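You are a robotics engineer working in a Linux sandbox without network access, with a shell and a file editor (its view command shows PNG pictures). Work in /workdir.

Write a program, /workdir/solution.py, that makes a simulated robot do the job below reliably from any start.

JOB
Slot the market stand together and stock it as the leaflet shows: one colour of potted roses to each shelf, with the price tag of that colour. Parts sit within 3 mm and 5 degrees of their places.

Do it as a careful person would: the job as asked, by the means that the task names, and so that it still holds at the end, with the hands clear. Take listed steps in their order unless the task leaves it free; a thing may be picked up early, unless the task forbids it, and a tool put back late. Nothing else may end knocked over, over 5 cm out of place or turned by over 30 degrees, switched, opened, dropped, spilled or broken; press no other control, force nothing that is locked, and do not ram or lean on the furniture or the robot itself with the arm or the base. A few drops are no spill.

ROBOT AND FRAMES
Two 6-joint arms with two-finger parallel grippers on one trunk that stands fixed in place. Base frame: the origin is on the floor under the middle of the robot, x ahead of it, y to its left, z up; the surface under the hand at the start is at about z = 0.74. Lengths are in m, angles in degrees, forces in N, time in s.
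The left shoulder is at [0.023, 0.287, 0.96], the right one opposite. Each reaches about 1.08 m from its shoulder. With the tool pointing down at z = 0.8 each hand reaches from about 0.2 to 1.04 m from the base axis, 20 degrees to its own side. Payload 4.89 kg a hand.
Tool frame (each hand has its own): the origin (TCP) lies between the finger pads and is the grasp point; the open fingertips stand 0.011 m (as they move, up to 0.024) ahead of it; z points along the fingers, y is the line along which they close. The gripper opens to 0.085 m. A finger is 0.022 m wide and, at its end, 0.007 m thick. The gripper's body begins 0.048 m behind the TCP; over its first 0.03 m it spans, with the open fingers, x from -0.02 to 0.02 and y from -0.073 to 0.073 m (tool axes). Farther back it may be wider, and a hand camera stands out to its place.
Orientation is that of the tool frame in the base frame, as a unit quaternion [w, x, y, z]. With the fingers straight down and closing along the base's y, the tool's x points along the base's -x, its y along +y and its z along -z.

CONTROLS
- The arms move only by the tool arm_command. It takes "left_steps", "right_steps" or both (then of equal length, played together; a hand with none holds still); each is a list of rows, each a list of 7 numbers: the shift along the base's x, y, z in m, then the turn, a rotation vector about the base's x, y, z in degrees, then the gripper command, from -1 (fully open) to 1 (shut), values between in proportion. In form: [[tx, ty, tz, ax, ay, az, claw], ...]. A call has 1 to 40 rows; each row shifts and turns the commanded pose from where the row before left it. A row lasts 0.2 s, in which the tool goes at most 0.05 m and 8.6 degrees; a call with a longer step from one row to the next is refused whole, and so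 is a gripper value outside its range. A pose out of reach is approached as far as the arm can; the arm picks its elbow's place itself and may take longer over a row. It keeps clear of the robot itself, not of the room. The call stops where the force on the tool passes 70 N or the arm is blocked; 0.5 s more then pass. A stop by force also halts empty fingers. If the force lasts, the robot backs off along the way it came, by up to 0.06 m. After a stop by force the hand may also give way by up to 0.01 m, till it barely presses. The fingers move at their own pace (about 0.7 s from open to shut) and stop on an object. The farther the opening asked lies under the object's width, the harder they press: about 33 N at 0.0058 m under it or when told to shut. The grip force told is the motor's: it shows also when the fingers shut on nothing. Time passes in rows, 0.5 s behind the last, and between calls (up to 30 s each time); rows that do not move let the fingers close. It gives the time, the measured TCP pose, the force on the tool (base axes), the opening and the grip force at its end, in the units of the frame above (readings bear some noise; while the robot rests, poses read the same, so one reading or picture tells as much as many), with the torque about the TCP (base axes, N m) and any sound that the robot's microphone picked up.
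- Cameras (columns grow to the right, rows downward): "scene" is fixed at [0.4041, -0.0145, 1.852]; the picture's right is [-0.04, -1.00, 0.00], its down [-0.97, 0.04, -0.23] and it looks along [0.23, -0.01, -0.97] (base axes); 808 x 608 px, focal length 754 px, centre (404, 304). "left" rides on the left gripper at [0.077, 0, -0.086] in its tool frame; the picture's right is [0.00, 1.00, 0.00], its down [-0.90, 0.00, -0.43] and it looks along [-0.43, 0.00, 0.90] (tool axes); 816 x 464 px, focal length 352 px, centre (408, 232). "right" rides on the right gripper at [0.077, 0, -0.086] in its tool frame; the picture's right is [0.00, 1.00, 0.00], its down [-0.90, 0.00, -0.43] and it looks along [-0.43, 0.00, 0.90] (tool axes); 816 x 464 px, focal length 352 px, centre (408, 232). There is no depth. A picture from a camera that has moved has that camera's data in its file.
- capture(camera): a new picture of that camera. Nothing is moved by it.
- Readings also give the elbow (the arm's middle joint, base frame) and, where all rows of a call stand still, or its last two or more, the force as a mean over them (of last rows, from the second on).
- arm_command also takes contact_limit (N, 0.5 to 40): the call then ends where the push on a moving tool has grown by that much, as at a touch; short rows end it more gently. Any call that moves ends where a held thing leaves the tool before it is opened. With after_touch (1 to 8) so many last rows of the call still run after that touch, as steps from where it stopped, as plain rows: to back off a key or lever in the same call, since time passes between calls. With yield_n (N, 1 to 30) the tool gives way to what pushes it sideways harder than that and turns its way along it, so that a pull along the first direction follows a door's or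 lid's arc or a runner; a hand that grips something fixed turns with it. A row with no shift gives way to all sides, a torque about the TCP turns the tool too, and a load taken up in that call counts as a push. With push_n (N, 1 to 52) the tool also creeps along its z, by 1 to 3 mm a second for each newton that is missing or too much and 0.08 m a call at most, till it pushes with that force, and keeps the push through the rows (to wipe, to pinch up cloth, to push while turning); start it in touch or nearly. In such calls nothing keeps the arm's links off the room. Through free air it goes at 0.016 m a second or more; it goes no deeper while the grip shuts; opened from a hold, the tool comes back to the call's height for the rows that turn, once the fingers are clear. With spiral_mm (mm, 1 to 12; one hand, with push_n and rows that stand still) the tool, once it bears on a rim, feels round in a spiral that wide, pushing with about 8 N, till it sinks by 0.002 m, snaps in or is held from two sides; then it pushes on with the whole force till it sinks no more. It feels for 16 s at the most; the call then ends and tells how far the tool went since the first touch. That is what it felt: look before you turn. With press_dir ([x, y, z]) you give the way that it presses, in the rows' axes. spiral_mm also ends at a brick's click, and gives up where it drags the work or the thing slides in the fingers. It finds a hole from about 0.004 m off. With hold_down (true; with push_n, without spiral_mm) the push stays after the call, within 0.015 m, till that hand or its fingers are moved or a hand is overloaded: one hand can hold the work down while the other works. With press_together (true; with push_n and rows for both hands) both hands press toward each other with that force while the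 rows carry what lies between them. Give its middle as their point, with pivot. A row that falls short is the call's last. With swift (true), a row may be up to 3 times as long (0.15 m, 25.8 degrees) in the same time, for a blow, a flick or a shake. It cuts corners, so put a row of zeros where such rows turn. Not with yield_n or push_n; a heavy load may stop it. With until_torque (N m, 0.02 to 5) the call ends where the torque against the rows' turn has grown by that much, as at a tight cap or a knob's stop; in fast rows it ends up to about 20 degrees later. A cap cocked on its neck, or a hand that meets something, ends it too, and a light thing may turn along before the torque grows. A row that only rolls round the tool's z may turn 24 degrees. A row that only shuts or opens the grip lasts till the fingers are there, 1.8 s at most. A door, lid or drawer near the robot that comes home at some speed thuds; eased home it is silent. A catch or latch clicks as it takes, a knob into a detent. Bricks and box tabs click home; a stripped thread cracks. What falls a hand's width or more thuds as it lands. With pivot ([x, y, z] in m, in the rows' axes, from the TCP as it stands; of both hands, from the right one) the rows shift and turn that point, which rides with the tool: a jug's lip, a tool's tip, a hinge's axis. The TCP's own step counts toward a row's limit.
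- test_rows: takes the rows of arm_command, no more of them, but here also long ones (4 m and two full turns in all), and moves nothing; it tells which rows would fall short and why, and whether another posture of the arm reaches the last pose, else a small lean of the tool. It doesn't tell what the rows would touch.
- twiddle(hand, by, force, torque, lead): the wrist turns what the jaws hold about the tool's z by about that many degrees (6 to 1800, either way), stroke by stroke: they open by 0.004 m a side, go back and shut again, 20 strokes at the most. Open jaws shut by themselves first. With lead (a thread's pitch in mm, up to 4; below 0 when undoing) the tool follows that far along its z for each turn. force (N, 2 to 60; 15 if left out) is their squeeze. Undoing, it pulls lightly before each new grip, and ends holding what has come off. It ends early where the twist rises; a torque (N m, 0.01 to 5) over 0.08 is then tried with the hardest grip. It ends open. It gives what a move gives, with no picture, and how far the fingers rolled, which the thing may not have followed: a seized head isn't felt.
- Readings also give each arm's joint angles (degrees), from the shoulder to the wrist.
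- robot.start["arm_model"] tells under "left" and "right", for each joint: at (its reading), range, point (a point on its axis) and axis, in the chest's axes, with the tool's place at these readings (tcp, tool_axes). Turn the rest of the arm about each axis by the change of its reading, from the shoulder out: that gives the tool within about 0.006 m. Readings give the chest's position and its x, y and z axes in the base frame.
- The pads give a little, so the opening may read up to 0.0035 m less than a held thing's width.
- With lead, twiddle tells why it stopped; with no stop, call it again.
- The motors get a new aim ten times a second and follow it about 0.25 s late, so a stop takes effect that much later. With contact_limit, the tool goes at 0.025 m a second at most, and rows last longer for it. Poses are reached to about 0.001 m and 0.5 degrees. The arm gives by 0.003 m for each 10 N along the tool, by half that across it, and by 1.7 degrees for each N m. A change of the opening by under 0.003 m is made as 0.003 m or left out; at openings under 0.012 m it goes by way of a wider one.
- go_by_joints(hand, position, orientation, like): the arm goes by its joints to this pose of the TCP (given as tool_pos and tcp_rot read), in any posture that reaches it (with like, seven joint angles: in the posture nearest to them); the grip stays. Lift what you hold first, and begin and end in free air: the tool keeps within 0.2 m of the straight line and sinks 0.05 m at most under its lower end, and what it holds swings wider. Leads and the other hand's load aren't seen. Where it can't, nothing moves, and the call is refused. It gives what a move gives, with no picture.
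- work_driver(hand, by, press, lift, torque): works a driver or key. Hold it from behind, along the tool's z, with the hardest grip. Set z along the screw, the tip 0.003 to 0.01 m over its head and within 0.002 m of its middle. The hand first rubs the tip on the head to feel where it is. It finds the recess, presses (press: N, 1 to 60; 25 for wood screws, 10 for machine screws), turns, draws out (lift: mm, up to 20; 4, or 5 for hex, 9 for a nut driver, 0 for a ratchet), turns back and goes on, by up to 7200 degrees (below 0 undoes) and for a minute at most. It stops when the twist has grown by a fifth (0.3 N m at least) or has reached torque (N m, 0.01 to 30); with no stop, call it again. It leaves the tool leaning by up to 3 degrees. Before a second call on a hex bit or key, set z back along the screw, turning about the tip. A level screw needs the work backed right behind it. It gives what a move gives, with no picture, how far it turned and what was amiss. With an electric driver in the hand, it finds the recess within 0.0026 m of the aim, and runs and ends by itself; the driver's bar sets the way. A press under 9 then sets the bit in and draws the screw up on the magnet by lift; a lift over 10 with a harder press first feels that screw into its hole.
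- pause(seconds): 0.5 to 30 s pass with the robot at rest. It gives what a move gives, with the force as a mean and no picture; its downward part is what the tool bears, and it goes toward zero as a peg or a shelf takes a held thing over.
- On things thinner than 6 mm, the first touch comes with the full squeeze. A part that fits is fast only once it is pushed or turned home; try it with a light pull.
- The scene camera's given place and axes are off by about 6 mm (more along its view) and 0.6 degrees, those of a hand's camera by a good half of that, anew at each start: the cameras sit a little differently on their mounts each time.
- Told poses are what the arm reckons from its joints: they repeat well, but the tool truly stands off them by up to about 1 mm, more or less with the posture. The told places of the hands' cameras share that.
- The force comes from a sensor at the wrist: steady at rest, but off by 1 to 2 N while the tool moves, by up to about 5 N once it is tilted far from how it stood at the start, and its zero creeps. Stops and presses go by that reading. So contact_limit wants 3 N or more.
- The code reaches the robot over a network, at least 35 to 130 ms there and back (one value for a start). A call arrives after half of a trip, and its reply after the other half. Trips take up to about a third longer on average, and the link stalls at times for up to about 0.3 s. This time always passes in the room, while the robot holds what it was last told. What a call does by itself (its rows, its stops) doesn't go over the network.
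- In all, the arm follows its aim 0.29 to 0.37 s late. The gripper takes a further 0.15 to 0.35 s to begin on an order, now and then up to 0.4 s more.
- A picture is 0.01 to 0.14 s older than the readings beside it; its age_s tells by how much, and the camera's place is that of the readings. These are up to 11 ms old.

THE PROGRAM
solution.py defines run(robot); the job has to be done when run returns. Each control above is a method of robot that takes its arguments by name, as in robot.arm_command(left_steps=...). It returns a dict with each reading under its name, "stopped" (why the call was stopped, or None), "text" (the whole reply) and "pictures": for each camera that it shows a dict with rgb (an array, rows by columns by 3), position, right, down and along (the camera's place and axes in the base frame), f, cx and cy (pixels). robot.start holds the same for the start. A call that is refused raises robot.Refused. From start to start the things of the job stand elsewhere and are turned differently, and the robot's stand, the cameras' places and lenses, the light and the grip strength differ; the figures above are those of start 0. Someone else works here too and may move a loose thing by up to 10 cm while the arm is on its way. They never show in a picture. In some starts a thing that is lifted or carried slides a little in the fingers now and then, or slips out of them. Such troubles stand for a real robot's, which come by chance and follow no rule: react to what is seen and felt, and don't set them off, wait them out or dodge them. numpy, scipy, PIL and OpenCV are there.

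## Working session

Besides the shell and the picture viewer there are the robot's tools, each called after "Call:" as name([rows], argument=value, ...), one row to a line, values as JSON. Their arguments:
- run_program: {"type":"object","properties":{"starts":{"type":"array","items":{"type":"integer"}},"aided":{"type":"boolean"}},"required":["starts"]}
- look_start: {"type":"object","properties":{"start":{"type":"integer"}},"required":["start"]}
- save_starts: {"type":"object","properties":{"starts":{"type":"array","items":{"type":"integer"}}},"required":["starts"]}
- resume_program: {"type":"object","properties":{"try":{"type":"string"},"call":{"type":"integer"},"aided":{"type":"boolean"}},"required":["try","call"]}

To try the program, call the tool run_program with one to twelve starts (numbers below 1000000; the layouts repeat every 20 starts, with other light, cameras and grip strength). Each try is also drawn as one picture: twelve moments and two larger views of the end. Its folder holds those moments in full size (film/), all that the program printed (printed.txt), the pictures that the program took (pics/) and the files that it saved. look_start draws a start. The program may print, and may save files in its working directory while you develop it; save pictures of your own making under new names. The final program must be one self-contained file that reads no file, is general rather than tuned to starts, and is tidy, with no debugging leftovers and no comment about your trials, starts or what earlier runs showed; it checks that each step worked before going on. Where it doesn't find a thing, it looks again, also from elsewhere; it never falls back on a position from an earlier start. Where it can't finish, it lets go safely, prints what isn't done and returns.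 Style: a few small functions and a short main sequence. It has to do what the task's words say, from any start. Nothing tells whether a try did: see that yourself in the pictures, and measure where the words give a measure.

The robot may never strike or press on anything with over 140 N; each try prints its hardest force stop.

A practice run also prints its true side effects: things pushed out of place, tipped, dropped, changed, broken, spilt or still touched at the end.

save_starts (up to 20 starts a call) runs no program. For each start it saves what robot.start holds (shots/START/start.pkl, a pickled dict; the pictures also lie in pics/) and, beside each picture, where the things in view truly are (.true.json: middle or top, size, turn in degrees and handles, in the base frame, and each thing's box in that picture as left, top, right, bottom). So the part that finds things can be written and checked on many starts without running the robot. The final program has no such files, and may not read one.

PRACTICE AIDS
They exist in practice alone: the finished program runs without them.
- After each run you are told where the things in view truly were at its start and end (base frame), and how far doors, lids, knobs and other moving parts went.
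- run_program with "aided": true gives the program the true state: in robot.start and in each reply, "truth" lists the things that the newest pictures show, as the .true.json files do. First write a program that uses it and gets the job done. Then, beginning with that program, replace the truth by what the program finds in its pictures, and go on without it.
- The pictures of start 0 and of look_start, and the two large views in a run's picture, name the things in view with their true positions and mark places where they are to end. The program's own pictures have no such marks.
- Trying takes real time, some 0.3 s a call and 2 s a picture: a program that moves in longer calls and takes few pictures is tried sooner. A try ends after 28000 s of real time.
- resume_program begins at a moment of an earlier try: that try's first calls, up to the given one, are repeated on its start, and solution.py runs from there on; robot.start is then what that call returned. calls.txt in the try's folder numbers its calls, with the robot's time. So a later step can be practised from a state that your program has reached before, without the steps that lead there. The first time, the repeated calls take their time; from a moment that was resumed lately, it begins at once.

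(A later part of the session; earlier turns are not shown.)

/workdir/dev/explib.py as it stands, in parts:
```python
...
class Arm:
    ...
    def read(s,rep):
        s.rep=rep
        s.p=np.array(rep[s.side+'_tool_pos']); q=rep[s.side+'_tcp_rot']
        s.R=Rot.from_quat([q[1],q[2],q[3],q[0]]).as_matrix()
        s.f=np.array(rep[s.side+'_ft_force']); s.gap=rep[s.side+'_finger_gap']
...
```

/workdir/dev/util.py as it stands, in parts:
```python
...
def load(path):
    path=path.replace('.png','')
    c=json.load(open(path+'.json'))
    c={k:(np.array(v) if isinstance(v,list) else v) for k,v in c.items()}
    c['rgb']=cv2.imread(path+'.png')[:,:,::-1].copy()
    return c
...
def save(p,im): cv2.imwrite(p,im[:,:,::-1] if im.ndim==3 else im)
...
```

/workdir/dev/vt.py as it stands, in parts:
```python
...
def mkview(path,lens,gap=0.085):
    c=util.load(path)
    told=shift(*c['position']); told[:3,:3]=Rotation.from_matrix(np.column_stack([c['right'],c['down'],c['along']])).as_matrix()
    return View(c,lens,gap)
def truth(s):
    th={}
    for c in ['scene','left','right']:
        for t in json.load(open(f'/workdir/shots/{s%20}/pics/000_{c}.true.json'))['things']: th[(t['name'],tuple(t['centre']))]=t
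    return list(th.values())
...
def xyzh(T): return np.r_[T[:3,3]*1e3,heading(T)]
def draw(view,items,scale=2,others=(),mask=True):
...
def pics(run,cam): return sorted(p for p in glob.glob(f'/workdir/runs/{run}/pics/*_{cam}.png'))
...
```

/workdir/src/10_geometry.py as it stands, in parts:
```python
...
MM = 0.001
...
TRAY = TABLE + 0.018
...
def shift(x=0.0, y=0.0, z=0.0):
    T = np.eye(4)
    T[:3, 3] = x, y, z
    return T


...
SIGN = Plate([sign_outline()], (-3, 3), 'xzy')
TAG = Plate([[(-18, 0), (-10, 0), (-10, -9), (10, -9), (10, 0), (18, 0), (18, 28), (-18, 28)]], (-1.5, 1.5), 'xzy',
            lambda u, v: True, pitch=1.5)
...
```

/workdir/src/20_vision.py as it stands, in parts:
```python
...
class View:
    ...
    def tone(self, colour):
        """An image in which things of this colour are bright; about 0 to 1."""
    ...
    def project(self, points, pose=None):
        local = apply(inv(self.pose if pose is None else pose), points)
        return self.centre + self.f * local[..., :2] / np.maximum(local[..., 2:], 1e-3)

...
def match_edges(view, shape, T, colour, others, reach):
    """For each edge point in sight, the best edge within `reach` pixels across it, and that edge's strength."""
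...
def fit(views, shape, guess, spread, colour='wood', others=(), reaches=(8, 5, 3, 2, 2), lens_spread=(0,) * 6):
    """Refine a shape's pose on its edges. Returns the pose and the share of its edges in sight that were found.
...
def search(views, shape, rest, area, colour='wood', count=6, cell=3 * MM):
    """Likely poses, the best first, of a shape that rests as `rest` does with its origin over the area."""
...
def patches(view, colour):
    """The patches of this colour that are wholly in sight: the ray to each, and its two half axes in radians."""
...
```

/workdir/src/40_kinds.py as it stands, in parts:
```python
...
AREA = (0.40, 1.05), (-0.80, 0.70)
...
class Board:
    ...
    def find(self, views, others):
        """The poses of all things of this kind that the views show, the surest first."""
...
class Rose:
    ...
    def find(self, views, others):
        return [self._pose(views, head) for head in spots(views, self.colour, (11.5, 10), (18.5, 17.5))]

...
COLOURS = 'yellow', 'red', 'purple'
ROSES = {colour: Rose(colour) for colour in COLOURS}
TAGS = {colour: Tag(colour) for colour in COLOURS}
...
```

View /workdir/dev/v.png

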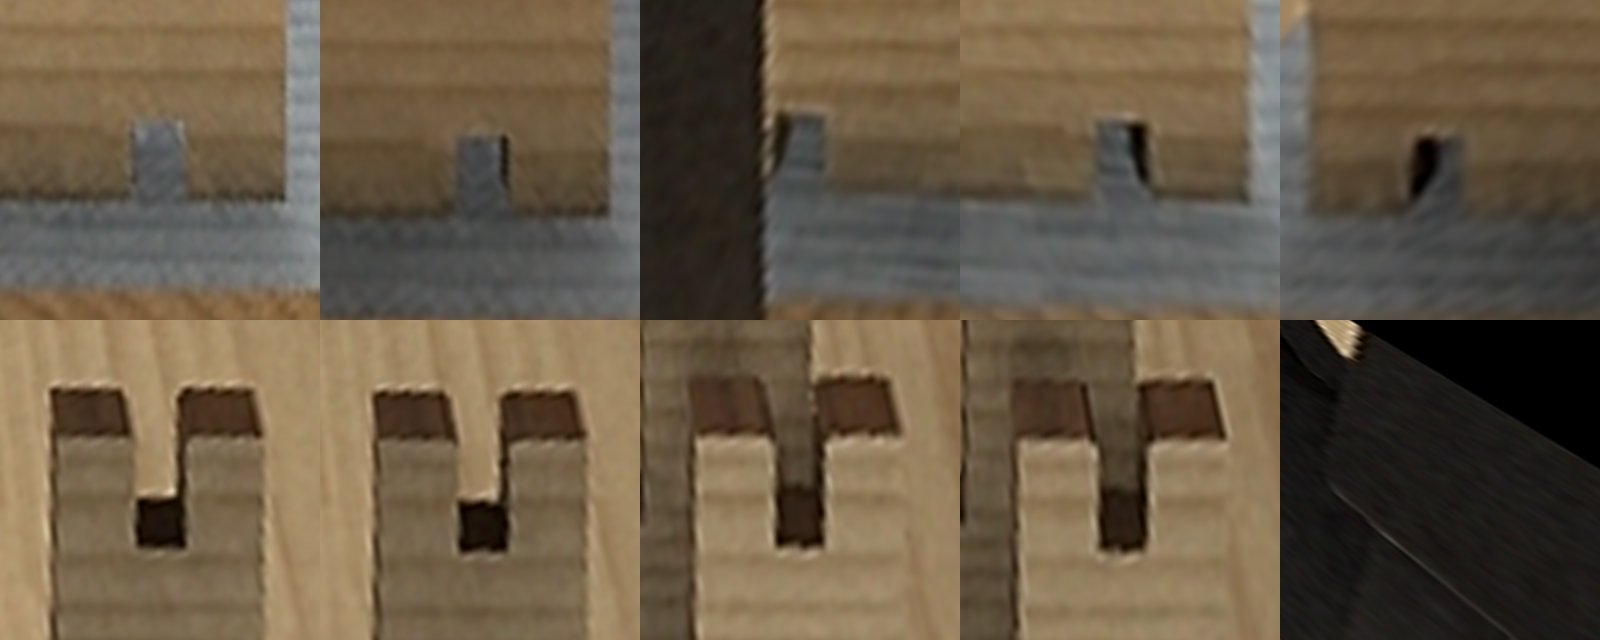

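```bash
cd /workdir && ls runs/008_start0/pics | grep png | tail -5; cat > dev/t9.py <<'E'
exec(open('/workdir/dev/vt.py').read())
st=pickle.load(open('/workdir/runs/010_start0/state_57.pkl','rb'))
P=pics('008_start0','right'); L=pics('008_start0','left'); print(P,L)
a=util.load(P[-1])['rgb']; b=util.load(L[-1])['rgb']
util.save('dev/v.png',np.hstack([cv2.resize(a[130:430,258:558],None,fx=2.5,fy=2.5,interpolation=cv2.INTER_CUBIC),cv2.resize(b[80:380,258:558],None,fx=2.5,fy=2.5,interpolation=cv2.INTER_CUBIC)]))
E
python3 dev/t9.py
```

```text
017_right.png
021_left.png
024_left.png
029_right.png
030_left.png
['/workdir/runs/008_start0/pics/000_right.png', '/workdir/runs/008_start0/pics/006_right.png', '/workdir/runs/008_start0/pics/009_right.png', '/workdir/runs/008_start0/pics/013_right.png', '/workdir/runs/008_start0/pics/017_right.png', '/workdir/runs/008_start0/pics/029_right.png'] ['/workdir/runs/008_start0/pics/000_left.png', '/workdir/runs/008_start0/pics/021_left.png', '/workdir/runs/008_start0/pics/024_left.png', '/workdir/runs/008_start0/pics/030_left.png']
```

View /workdir/dev/v.png

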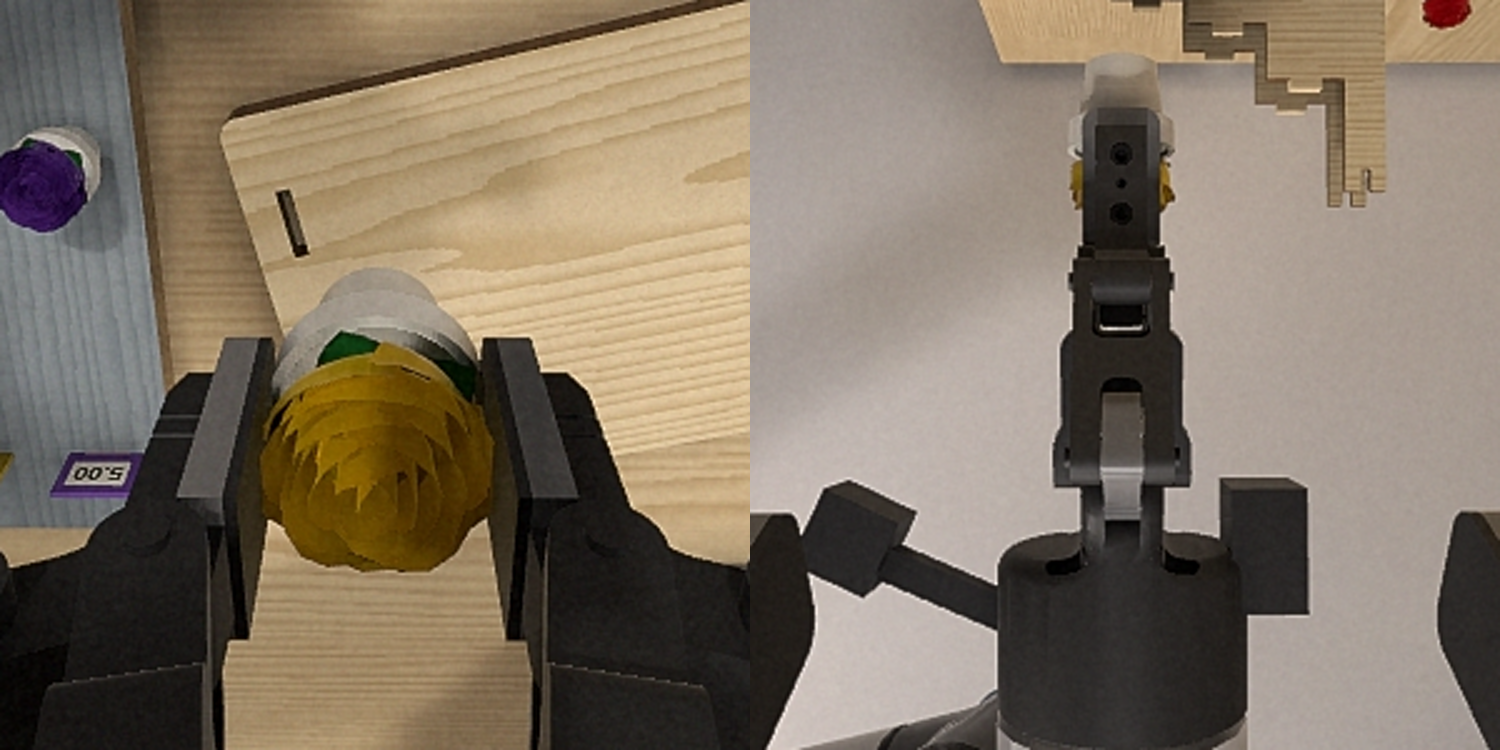

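```bash
cd /workdir && cat dev/t8.py | head -50; cat dev/x2.py | head -50; ls dev/*.pkl 2>/dev/null; ls runs/004_start2/pics | grep png | tr '\n' ' '; cat runs/004_start2/pics/*_right.true.json 2>/dev/null | head -c 600; ls runs/004_start2
```

```text
from vt import *
run='010_start0'
LL=np.array([-0.56e-3,2.1e-3,3.54e-3,-0.14,0.24,0.17]); RL=np.array([0.74e-3,1.57e-3,-2.49e-3,-0.21,-0.37,-0.14])
ims=[]
held=inv(SIDE_BOARD.grasps[0][1])
for n in (75,82,84,103):
    v=mkview(f'/workdir/runs/{run}/pics/{n:03d}_right.png',RL,0.02 if n==75 else 0.006)
    a=draw(v,[(SIDE,v.tool@held if n>75 else shift(0.6804,-0.4398,0.7587)@turn('z',-90.2))],3,mask=False)[:1150,1100:1350]
    ims+= [draw(v,[],3,mask=False)[:1150,1100:1350],a]
util.save('v2.png',np.hstack(ims))
S=shift(0.6742,0.1941,0.7586)@turn('z',-175.5)
L=[mkview(p,LL) for p in pics(run,'left')[1:9]]; R=[mkview(p,RL) for p in pics(run,'right')[1:9]]
for w in ((0,1,0),(0,.5,.5),(0,0,1)):
    for v in L+R: v.tones['wood']=cv2.GaussianBlur((v.rgb/255)**2.2@np.float32(w),(0,0),0.7)
    print(w,[round(fit(L+R,sh,T,(1,1,1,0,0,.5))[1],2) for sh,T in ((SIGN,S),(SIDE,shift(.681,-.395,.7586)@turn('z',-90.2)),(SHELF,shift(.663,.334,.77)@turn('z',4.5)),(FOOT,shift(.6915,-.016,.758)@turn('z',-76.8)))])
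    for V in (L+R,L,L[:3]):
        print([xyzh(T)[[0,1,3]].round().tolist() for T in search(V,SIGN,shift(z=TRAY),AREA,count=5)])
def run(robot):
    L,R=hands(robot); R.claw=1.0
    F=shift(0.6917,-0.0157,0.7583)@turn('z',-77)
    held=inv(shift(0,-0.015,0.062)@turn('z',90)@DOWN)
    goal=F@shift(-0.110)
    A=goal@shift(0.045,0,0.03)@inv(held)
    R.go(shift(z=0.08)@A,A)
    for n in (0,1,2):
        if n: R.send([Z]*n)
        v=R.look(); P('err read',mm6(inv(A)@R.pose),'cam',mm6(inv(A)@v.tool))
    S,q=fit([v],SIDE,v.tool@held,(1,4,4,3,1,1)); P('held',mm6(inv(v.tool@held)@S),q)
    F1,q=fit([v],FOOT,F,(3,3,1,0,0,1),[(SIDE,S)]); P('foot',mm6(inv(F)@F1),q)
    held=inv(v.tool)@S; goal=F1@shift(-0.110)
    A=goal@shift(0,0,0.016)@inv(held)
    R.go(A,pace=0.01); R.send([Z]*2)
    for i in range(3):
        v=R.look(); P('err read',mm6(inv(A)@R.pose),'cam',mm6(inv(A)@v.tool))
        d=np.r_[A[:3,3]-v.tool[:3,3],as_six(A@inv(v.tool))[3:]]
        R.send([d,Z,Z])
    v=R.look()
    S,q=fit([v],SIDE,v.tool@held,(1,4,4,3,1,1)); P('held',mm6(inv(v.tool@held)@S),q)
    F2,q=fit([v],FOOT,F1,(3,3,1,0,0,1),[(SIDE,S)]); P('foot',mm6(inv(F)@F2),q, 'rel',mm6(inv(F2@shift(-0.110))@S))
    st(R,'hover')
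    for i in range(16):
        R.send([[0,0,-0.0015,0,0,0],Z,Z]); st(R,'down')
        if R.force[2]>35: break
    v=R.look()
    S,q=fit([v],SIDE,v.tool@held,(1,4,4,3,1,1)); P('held',mm6(inv(v.tool@held)@S),q)
    F2,q=fit([v],FOOT,F1,(3,3,1,0,0,1),[(SIDE,S)]); P('foot',mm6(inv(F)@F2),q, 'rel',mm6(inv(F2@shift(-0.110))@S))
    for i in range(8):
        R.send([[0,0,0.002,0,0,0],Z,Z]); st(R,'up')
        if R.force[2]<-4: break
000_left.png 000_right.png 000_scene.png 004_right.png 006_left.png 010_left.png 012_left.png 015_left.png 017_left.png 020_left.png 025_right.png 027_right.png 029_right.png 032_right.png 034_right.png calls.txt
film
film.png
pics
printed.txt
solution.py
```

```bash
cd /workdir && cat > dev/t9.py <<'E'
exec(open('/workdir/dev/vt.py').read())
st=pickle.load(open('/workdir/runs/010_start0/state_57.pkl','rb'))
L=[mkview(p,st['hands'][0][0]) for p in pics('010_start0','left')[1:13]]
R=[mkview(p,st['hands'][1][0]) for p in pics('010_start0','right')[1:16]]
print(sorted((t['name'][:9],t['centre'],t.get('turn')) for t in truth(0)))
for V in (R[:3],R[8:12],L[:8]+R[:8]):
    print('views',len(V))
    for k in list(ROSES.values())+list(TAGS.values()):
        t=time.time(); f=k.find(V,())
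        print(k.name,[xyzh(T).round(1).tolist()+(['LY'] if T[2,2]<.7 else []) for T in f],'%.1fs'%(time.time()-t))
S=st['loose']['sign'][0]
for v in L+R:
    T,q=fit([v],SIGN,S,(1,1,1,0,0,.5)); n=len(match_edges(v,SIGN,S,'wood',(),2)[0])
    print((v.eye*1e3).round(),'%.2f'%q,n)
v=L[0]; util.save('dev/v.png',draw(v,[(SIGN,S)]))
E
python3 dev/t9.py
```

```text
[('potted ro', [0.54, -0.273, 0.782], None), ('potted ro', [0.569, -0.344, 0.782], None), ('potted ro', [0.569, -0.22, 0.782], None), ('potted ro', [0.637, -0.282, 0.782], None), ('potted ro', [0.637, -0.22, 0.782], None), ('potted ro', [0.695, -0.359, 0.782], None), ('potted ro', [0.705, -0.283, 0.782], None), ('potted ro', [0.823, -0.432, 0.782], None), ('price tag', [0.786, -0.35, 0.767], None), ('price tag', [0.786, -0.288, 0.767], None), ('stand foo', [0.692, -0.016, 0.749], None), ('stand she', [0.658, 0.406, 0.773], None), ('stand she', [0.664, 0.334, 0.773], None), ('stand she', [0.67, 0.261, 0.773], None), ('stepped s', [0.681, -0.441, 0.837], None), ('stepped s', [0.682, -0.396, 0.837], None)]
views 3
yellow rose [[637.5, -281.7, 758.0, 0.0], [695.5, -358.1, 758.0, 0.0], [569.4, -219.7, 758.0, 0.0]] 0.1s
red rose [[705.6, -282.0, 758.0, 0.0], [569.2, -343.7, 758.0, 0.0], [825.0, -432.2, 758.0, 0.0]] 0.1s
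purple rose [[637.5, -343.9, 758.0, 0.0], [637.6, -219.8, 758.0, 0.0]] 0.1s
yellow tag [] 0.0s
red tag [[787.1, -349.1, 758.2, -91.1]] 0.2s
purple tag [] 0.0s
views 4
yellow rose [[695.2, -358.1, 758.0, 0.0], [569.2, -219.6, 758.0, 0.0], [637.2, -281.9, 758.0, 0.0]] 0.1s
red rose [[569.1, -343.8, 758.0, 0.0], [705.3, -282.2, 758.0, 0.0], [823.5, -430.5, 758.0, 0.0]] 0.1s
purple rose [[637.2, -344.0, 758.0, 0.0], [637.3, -220.0, 758.0, 0.0], [540.2, -272.5, 758.0, 0.0]] 0.1s
yellow tag [] 0.0s
red tag [[786.5, -349.1, 758.4, -91.2]] 0.2s
purple tag [] 0.0s
views 16
yellow rose [[569.3, -219.2, 758.0, 0.0], [637.3, -281.7, 758.0, 0.0], [695.5, -358.1, 758.0, 0.0]] 0.3s
red rose [[705.4, -282.0, 758.0, 0.0], [569.2, -343.7, 758.0, 0.0], [825.0, -432.2, 758.0, 0.0]] 0.3s
purple rose [[637.3, -219.8, 758.0, 0.0], [637.5, -343.9, 758.0, 0.0], [540.4, -272.5, 758.0, 0.0]] 0.3s
yellow tag [] 0.8s
red tag [] 0.8s
purple tag [] 0.8s
[ 501.  239. 1175.] 0.92 273
[ 661.  360. 1175.] 0.94 262
[ 711.  199. 1174.] 0.60 139
[ 582.  -18. 1048.] 0.71 255
[586.  83. 965.] 0.00 6
[ 701.   65. 1002.] 0.00 0
[490. -18. 951.] 0.65 203
[ 628. -102.  992.] 0.89 198
[ 502.  240. 1174.] 0.90 271
[ 662.  360. 1174.] 0.95 263
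[ 482.  420. 1174.] 0.84 136
[ 712.  200. 1174.] 0.63 139
[ 500. -239. 1181.] 0.69 264
[ 659. -360. 1181.] 0.00 0
[ 710. -200. 1181.] 0.72 155
[ 581.  -13. 1051.] 0.73 258
[ 586. -116.  968.] 0.87 194
[ 703.  -98. 1005.] 0.88 219
[488. -13. 952.] 0.70 210
[629.  75. 994.] 0.00 7
[ 500. -238. 1181.] 0.73 272
[ 660. -358. 1181.] 0.00 0
[ 480. -418. 1181.] 0.00 0
[ 709. -199. 1181.] 0.70 161
[ 680. -518. 1181.] 0.00 0
[ 540. -549. 1181.] 0.00 0
[ 600.  -48. 1181.] 0.87 262
```

```bash
cd /workdir && cat > dev/t9.py <<'E'
exec(open('/workdir/dev/vt.py').read())
st=pickle.load(open('/workdir/runs/010_start0/state_57.pkl','rb'))
R=[mkview(p,st['hands'][1][0]) for p in pics('010_start0','right')[1:16]]
rows=[]
for v in [R[i] for i in (8,9,10,11,12,5)]:
    c=v.project([0.786,-0.288,0.772]); c=tuple(map(float,c))
    im=cv2.getRectSubPix(v.rgb,(200,50),c)
    row=[im]
    m=np.stack([v.tone(k)>0.48 for k in ('red','yellow','purple')],-1).astype(np.float32)*255
    row.append(cv2.getRectSubPix(m,(200,50),c))
    rows.append(np.hstack(row))
    for k,y in (('red',-.35),('yellow',-.288),('purple',-.226)):
        P=np.array([.786,y,.772])
        print(k,[(np.linalg.norm(np.cross(P-v.eye,r))*1e3).round(1).tolist() for r,s in patches(v,k) if np.linalg.norm(np.cross(P-v.eye,r))<.02],[(s*np.linalg.norm(P-v.eye)*1e3).round(1) for r,s in patches(v,k) if np.linalg.norm(np.cross(P-v.eye,r))<.02],end=' ')
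    print()
util.save('dev/v.png',cv2.resize(np.vstack(rows),None,fx=4,fy=4,interpolation=cv2.INTER_CUBIC).clip(0,255).astype(np.uint8))
E
python3 dev/t9.py
```

```text
red [3.0] [array([23.6, 11.1])] yellow [6.0] [array([21.9,  2.5])] purple [] [] 
red [3.0] [array([23.9,  4. ])] yellow [] [] purple [] [] 
red [3.1] [array([23.4, 11.4])] yellow [] [] purple [] [] 
red [2.1] [array([24. ,  2.2])] yellow [] [] purple [] [] 
red [] [] yellow [] [] purple [] [] 
red [] [] yellow [] [] purple [] [] 
```

View /workdir/dev/v.png

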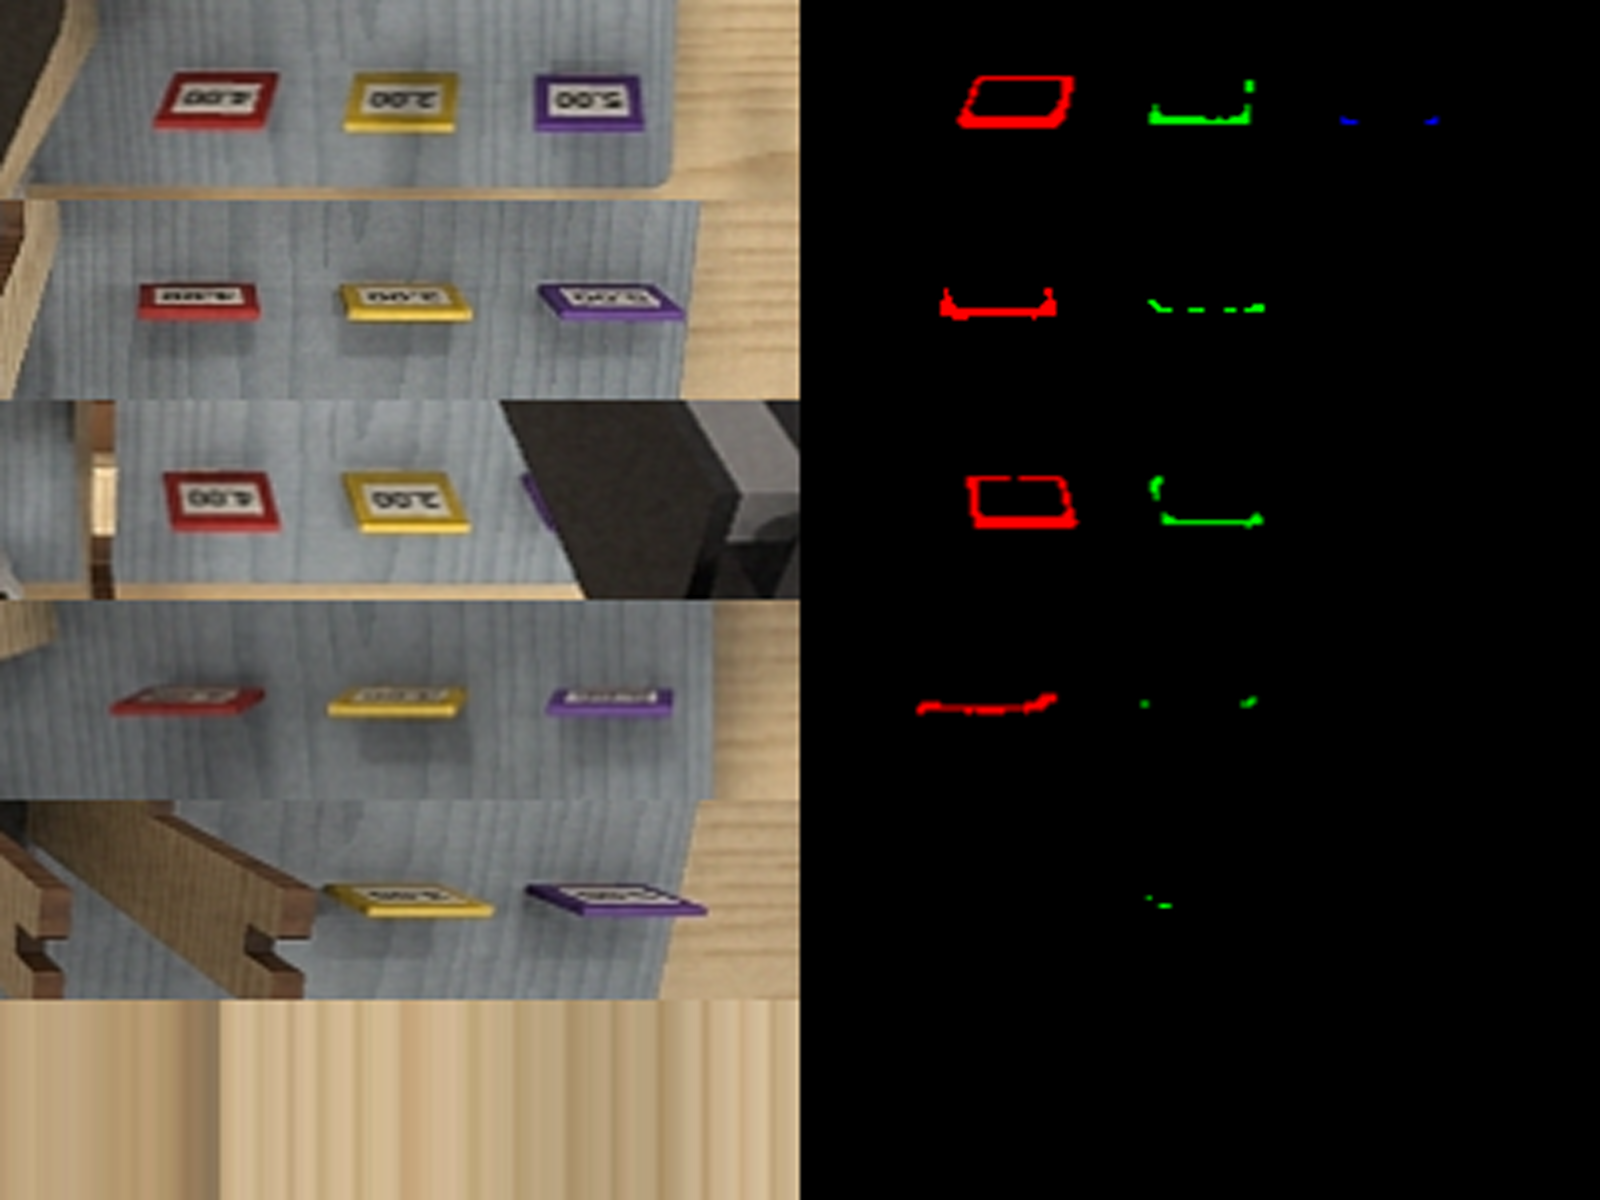

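```bash
cd /workdir && cat > dev/t9.py <<'E'
exec(open('/workdir/dev/vt.py').read())
st=pickle.load(open('/workdir/runs/010_start0/state_57.pkl','rb'))
R=[mkview(p,st['hands'][1][0]) for p in pics('010_start0','right')[1:16]]
for V in (R[:3],R[8:12]):
  for k in COLOURS:
    for cell in (2*MM,3*MM):
        t=time.time(); c=search(V,TAG,shift(z=TRAY),AREA,k,count=5,cell=cell); t1=time.time()-t
        F=[fit(V,TAG,T,(5,5,1,0,0,5),k,reaches=(5,3,2,2)) for T in c]
        print(k,cell,'%.1f'%t1,[(xyzh(T)[[0,1,3]].round(1).tolist(),round(q,2)) for T,q in F])
E
python3 dev/t9.py
```

```text
yellow 0.002 0.3 [([787.0, -286.6, 89.7], 0.81), ([782.9, -220.3, 91.1], 0.26), ([902.3, 133.3, -117.0], 0.27), ([562.1, -224.1, -31.1], 0.23), ([765.0, 234.9, 3.4], 0.22)]
yellow 0.003 0.1 [([787.0, -286.7, -90.2], 0.82), ([566.6, -224.9, -21.6], 0.23), ([784.6, -309.2, -107.5], 0.16), ([788.4, -260.0, 86.9], 0.25), ([635.9, -280.9, -136.6], 0.15)]
red 0.002 0.3 [([787.1, -349.0, 90.5], 0.79), ([888.1, 99.0, 90.4], 0.22), ([888.0, 117.6, 90.2], 0.23), ([765.1, 234.6, 3.9], 0.29), ([618.7, 61.9, 10.1], 0.11)]
red 0.003 0.1 [([787.0, -349.1, -89.4], 0.8), ([887.3, 118.0, -93.3], 0.26), ([880.4, 86.7, 49.5], 0.19), ([774.1, 235.4, -174.7], 0.23), ([830.0, -427.2, 141.3], 0.18)]
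purple 0.002 0.3 [([786.9, -224.6, 89.1], 0.71), ([904.3, 111.2, 90.2], 0.14), ([798.5, -284.7, 86.7], 0.23), ([621.5, 151.9, 1.2], 0.1), ([904.8, 129.8, 93.4], 0.21)]
purple 0.003 0.1 [([786.9, -224.5, 88.9], 0.71), ([904.4, 115.5, -94.0], 0.19), ([892.5, 97.1, 39.9], 0.26), ([735.8, 161.7, -173.9], 0.11), ([785.7, -250.4, -96.3], 0.26)]
yellow 0.002 0.3 [([786.6, -287.0, 89.6], 0.79), ([793.9, -228.3, 96.9], 0.15), ([902.1, 113.3, -117.7], 0.19), ([527.2, -301.9, 89.8], 0.38), ([527.2, -252.4, 93.6], 0.16)]
yellow 0.003 0.1 [([786.6, -287.0, -90.4], 0.78), ([788.1, -260.4, 87.0], 0.24), ([569.1, -222.6, -6.7], 0.16), ([693.9, -352.1, -136.1], 0.19), ([629.2, -277.8, 60.6], 0.1)]
red 0.002 0.3 [([786.5, -349.2, 90.3], 0.76), ([887.9, 98.1, 91.1], 0.22), ([772.3, 234.4, 3.3], 0.22), ([887.9, 117.8, 89.8], 0.23), ([746.7, 232.3, 4.1], 0.25)]
red 0.003 0.1 [([786.5, -349.2, -89.6], 0.76), ([887.4, 98.4, -91.9], 0.22), ([889.9, 135.6, -111.7], 0.26), ([764.4, 233.6, -175.2], 0.29), ([829.2, -429.4, 144.9], 0.17)]
purple 0.002 0.3 [([786.7, -224.9, 89.5], 0.71), ([904.1, 110.6, 90.8], 0.14), ([798.2, -285.1, 85.4], 0.26), ([892.7, 135.3, 41.5], 0.31), ([610.8, 150.3, 1.9], 0.11)]
purple 0.003 0.1 [([786.7, -224.9, 89.3], 0.69), ([904.2, 115.7, -95.1], 0.19), ([893.1, 97.7, 39.8], 0.25), ([531.5, -266.8, -94.2], 0.35), ([606.7, 149.7, -173.8], 0.11)]
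```

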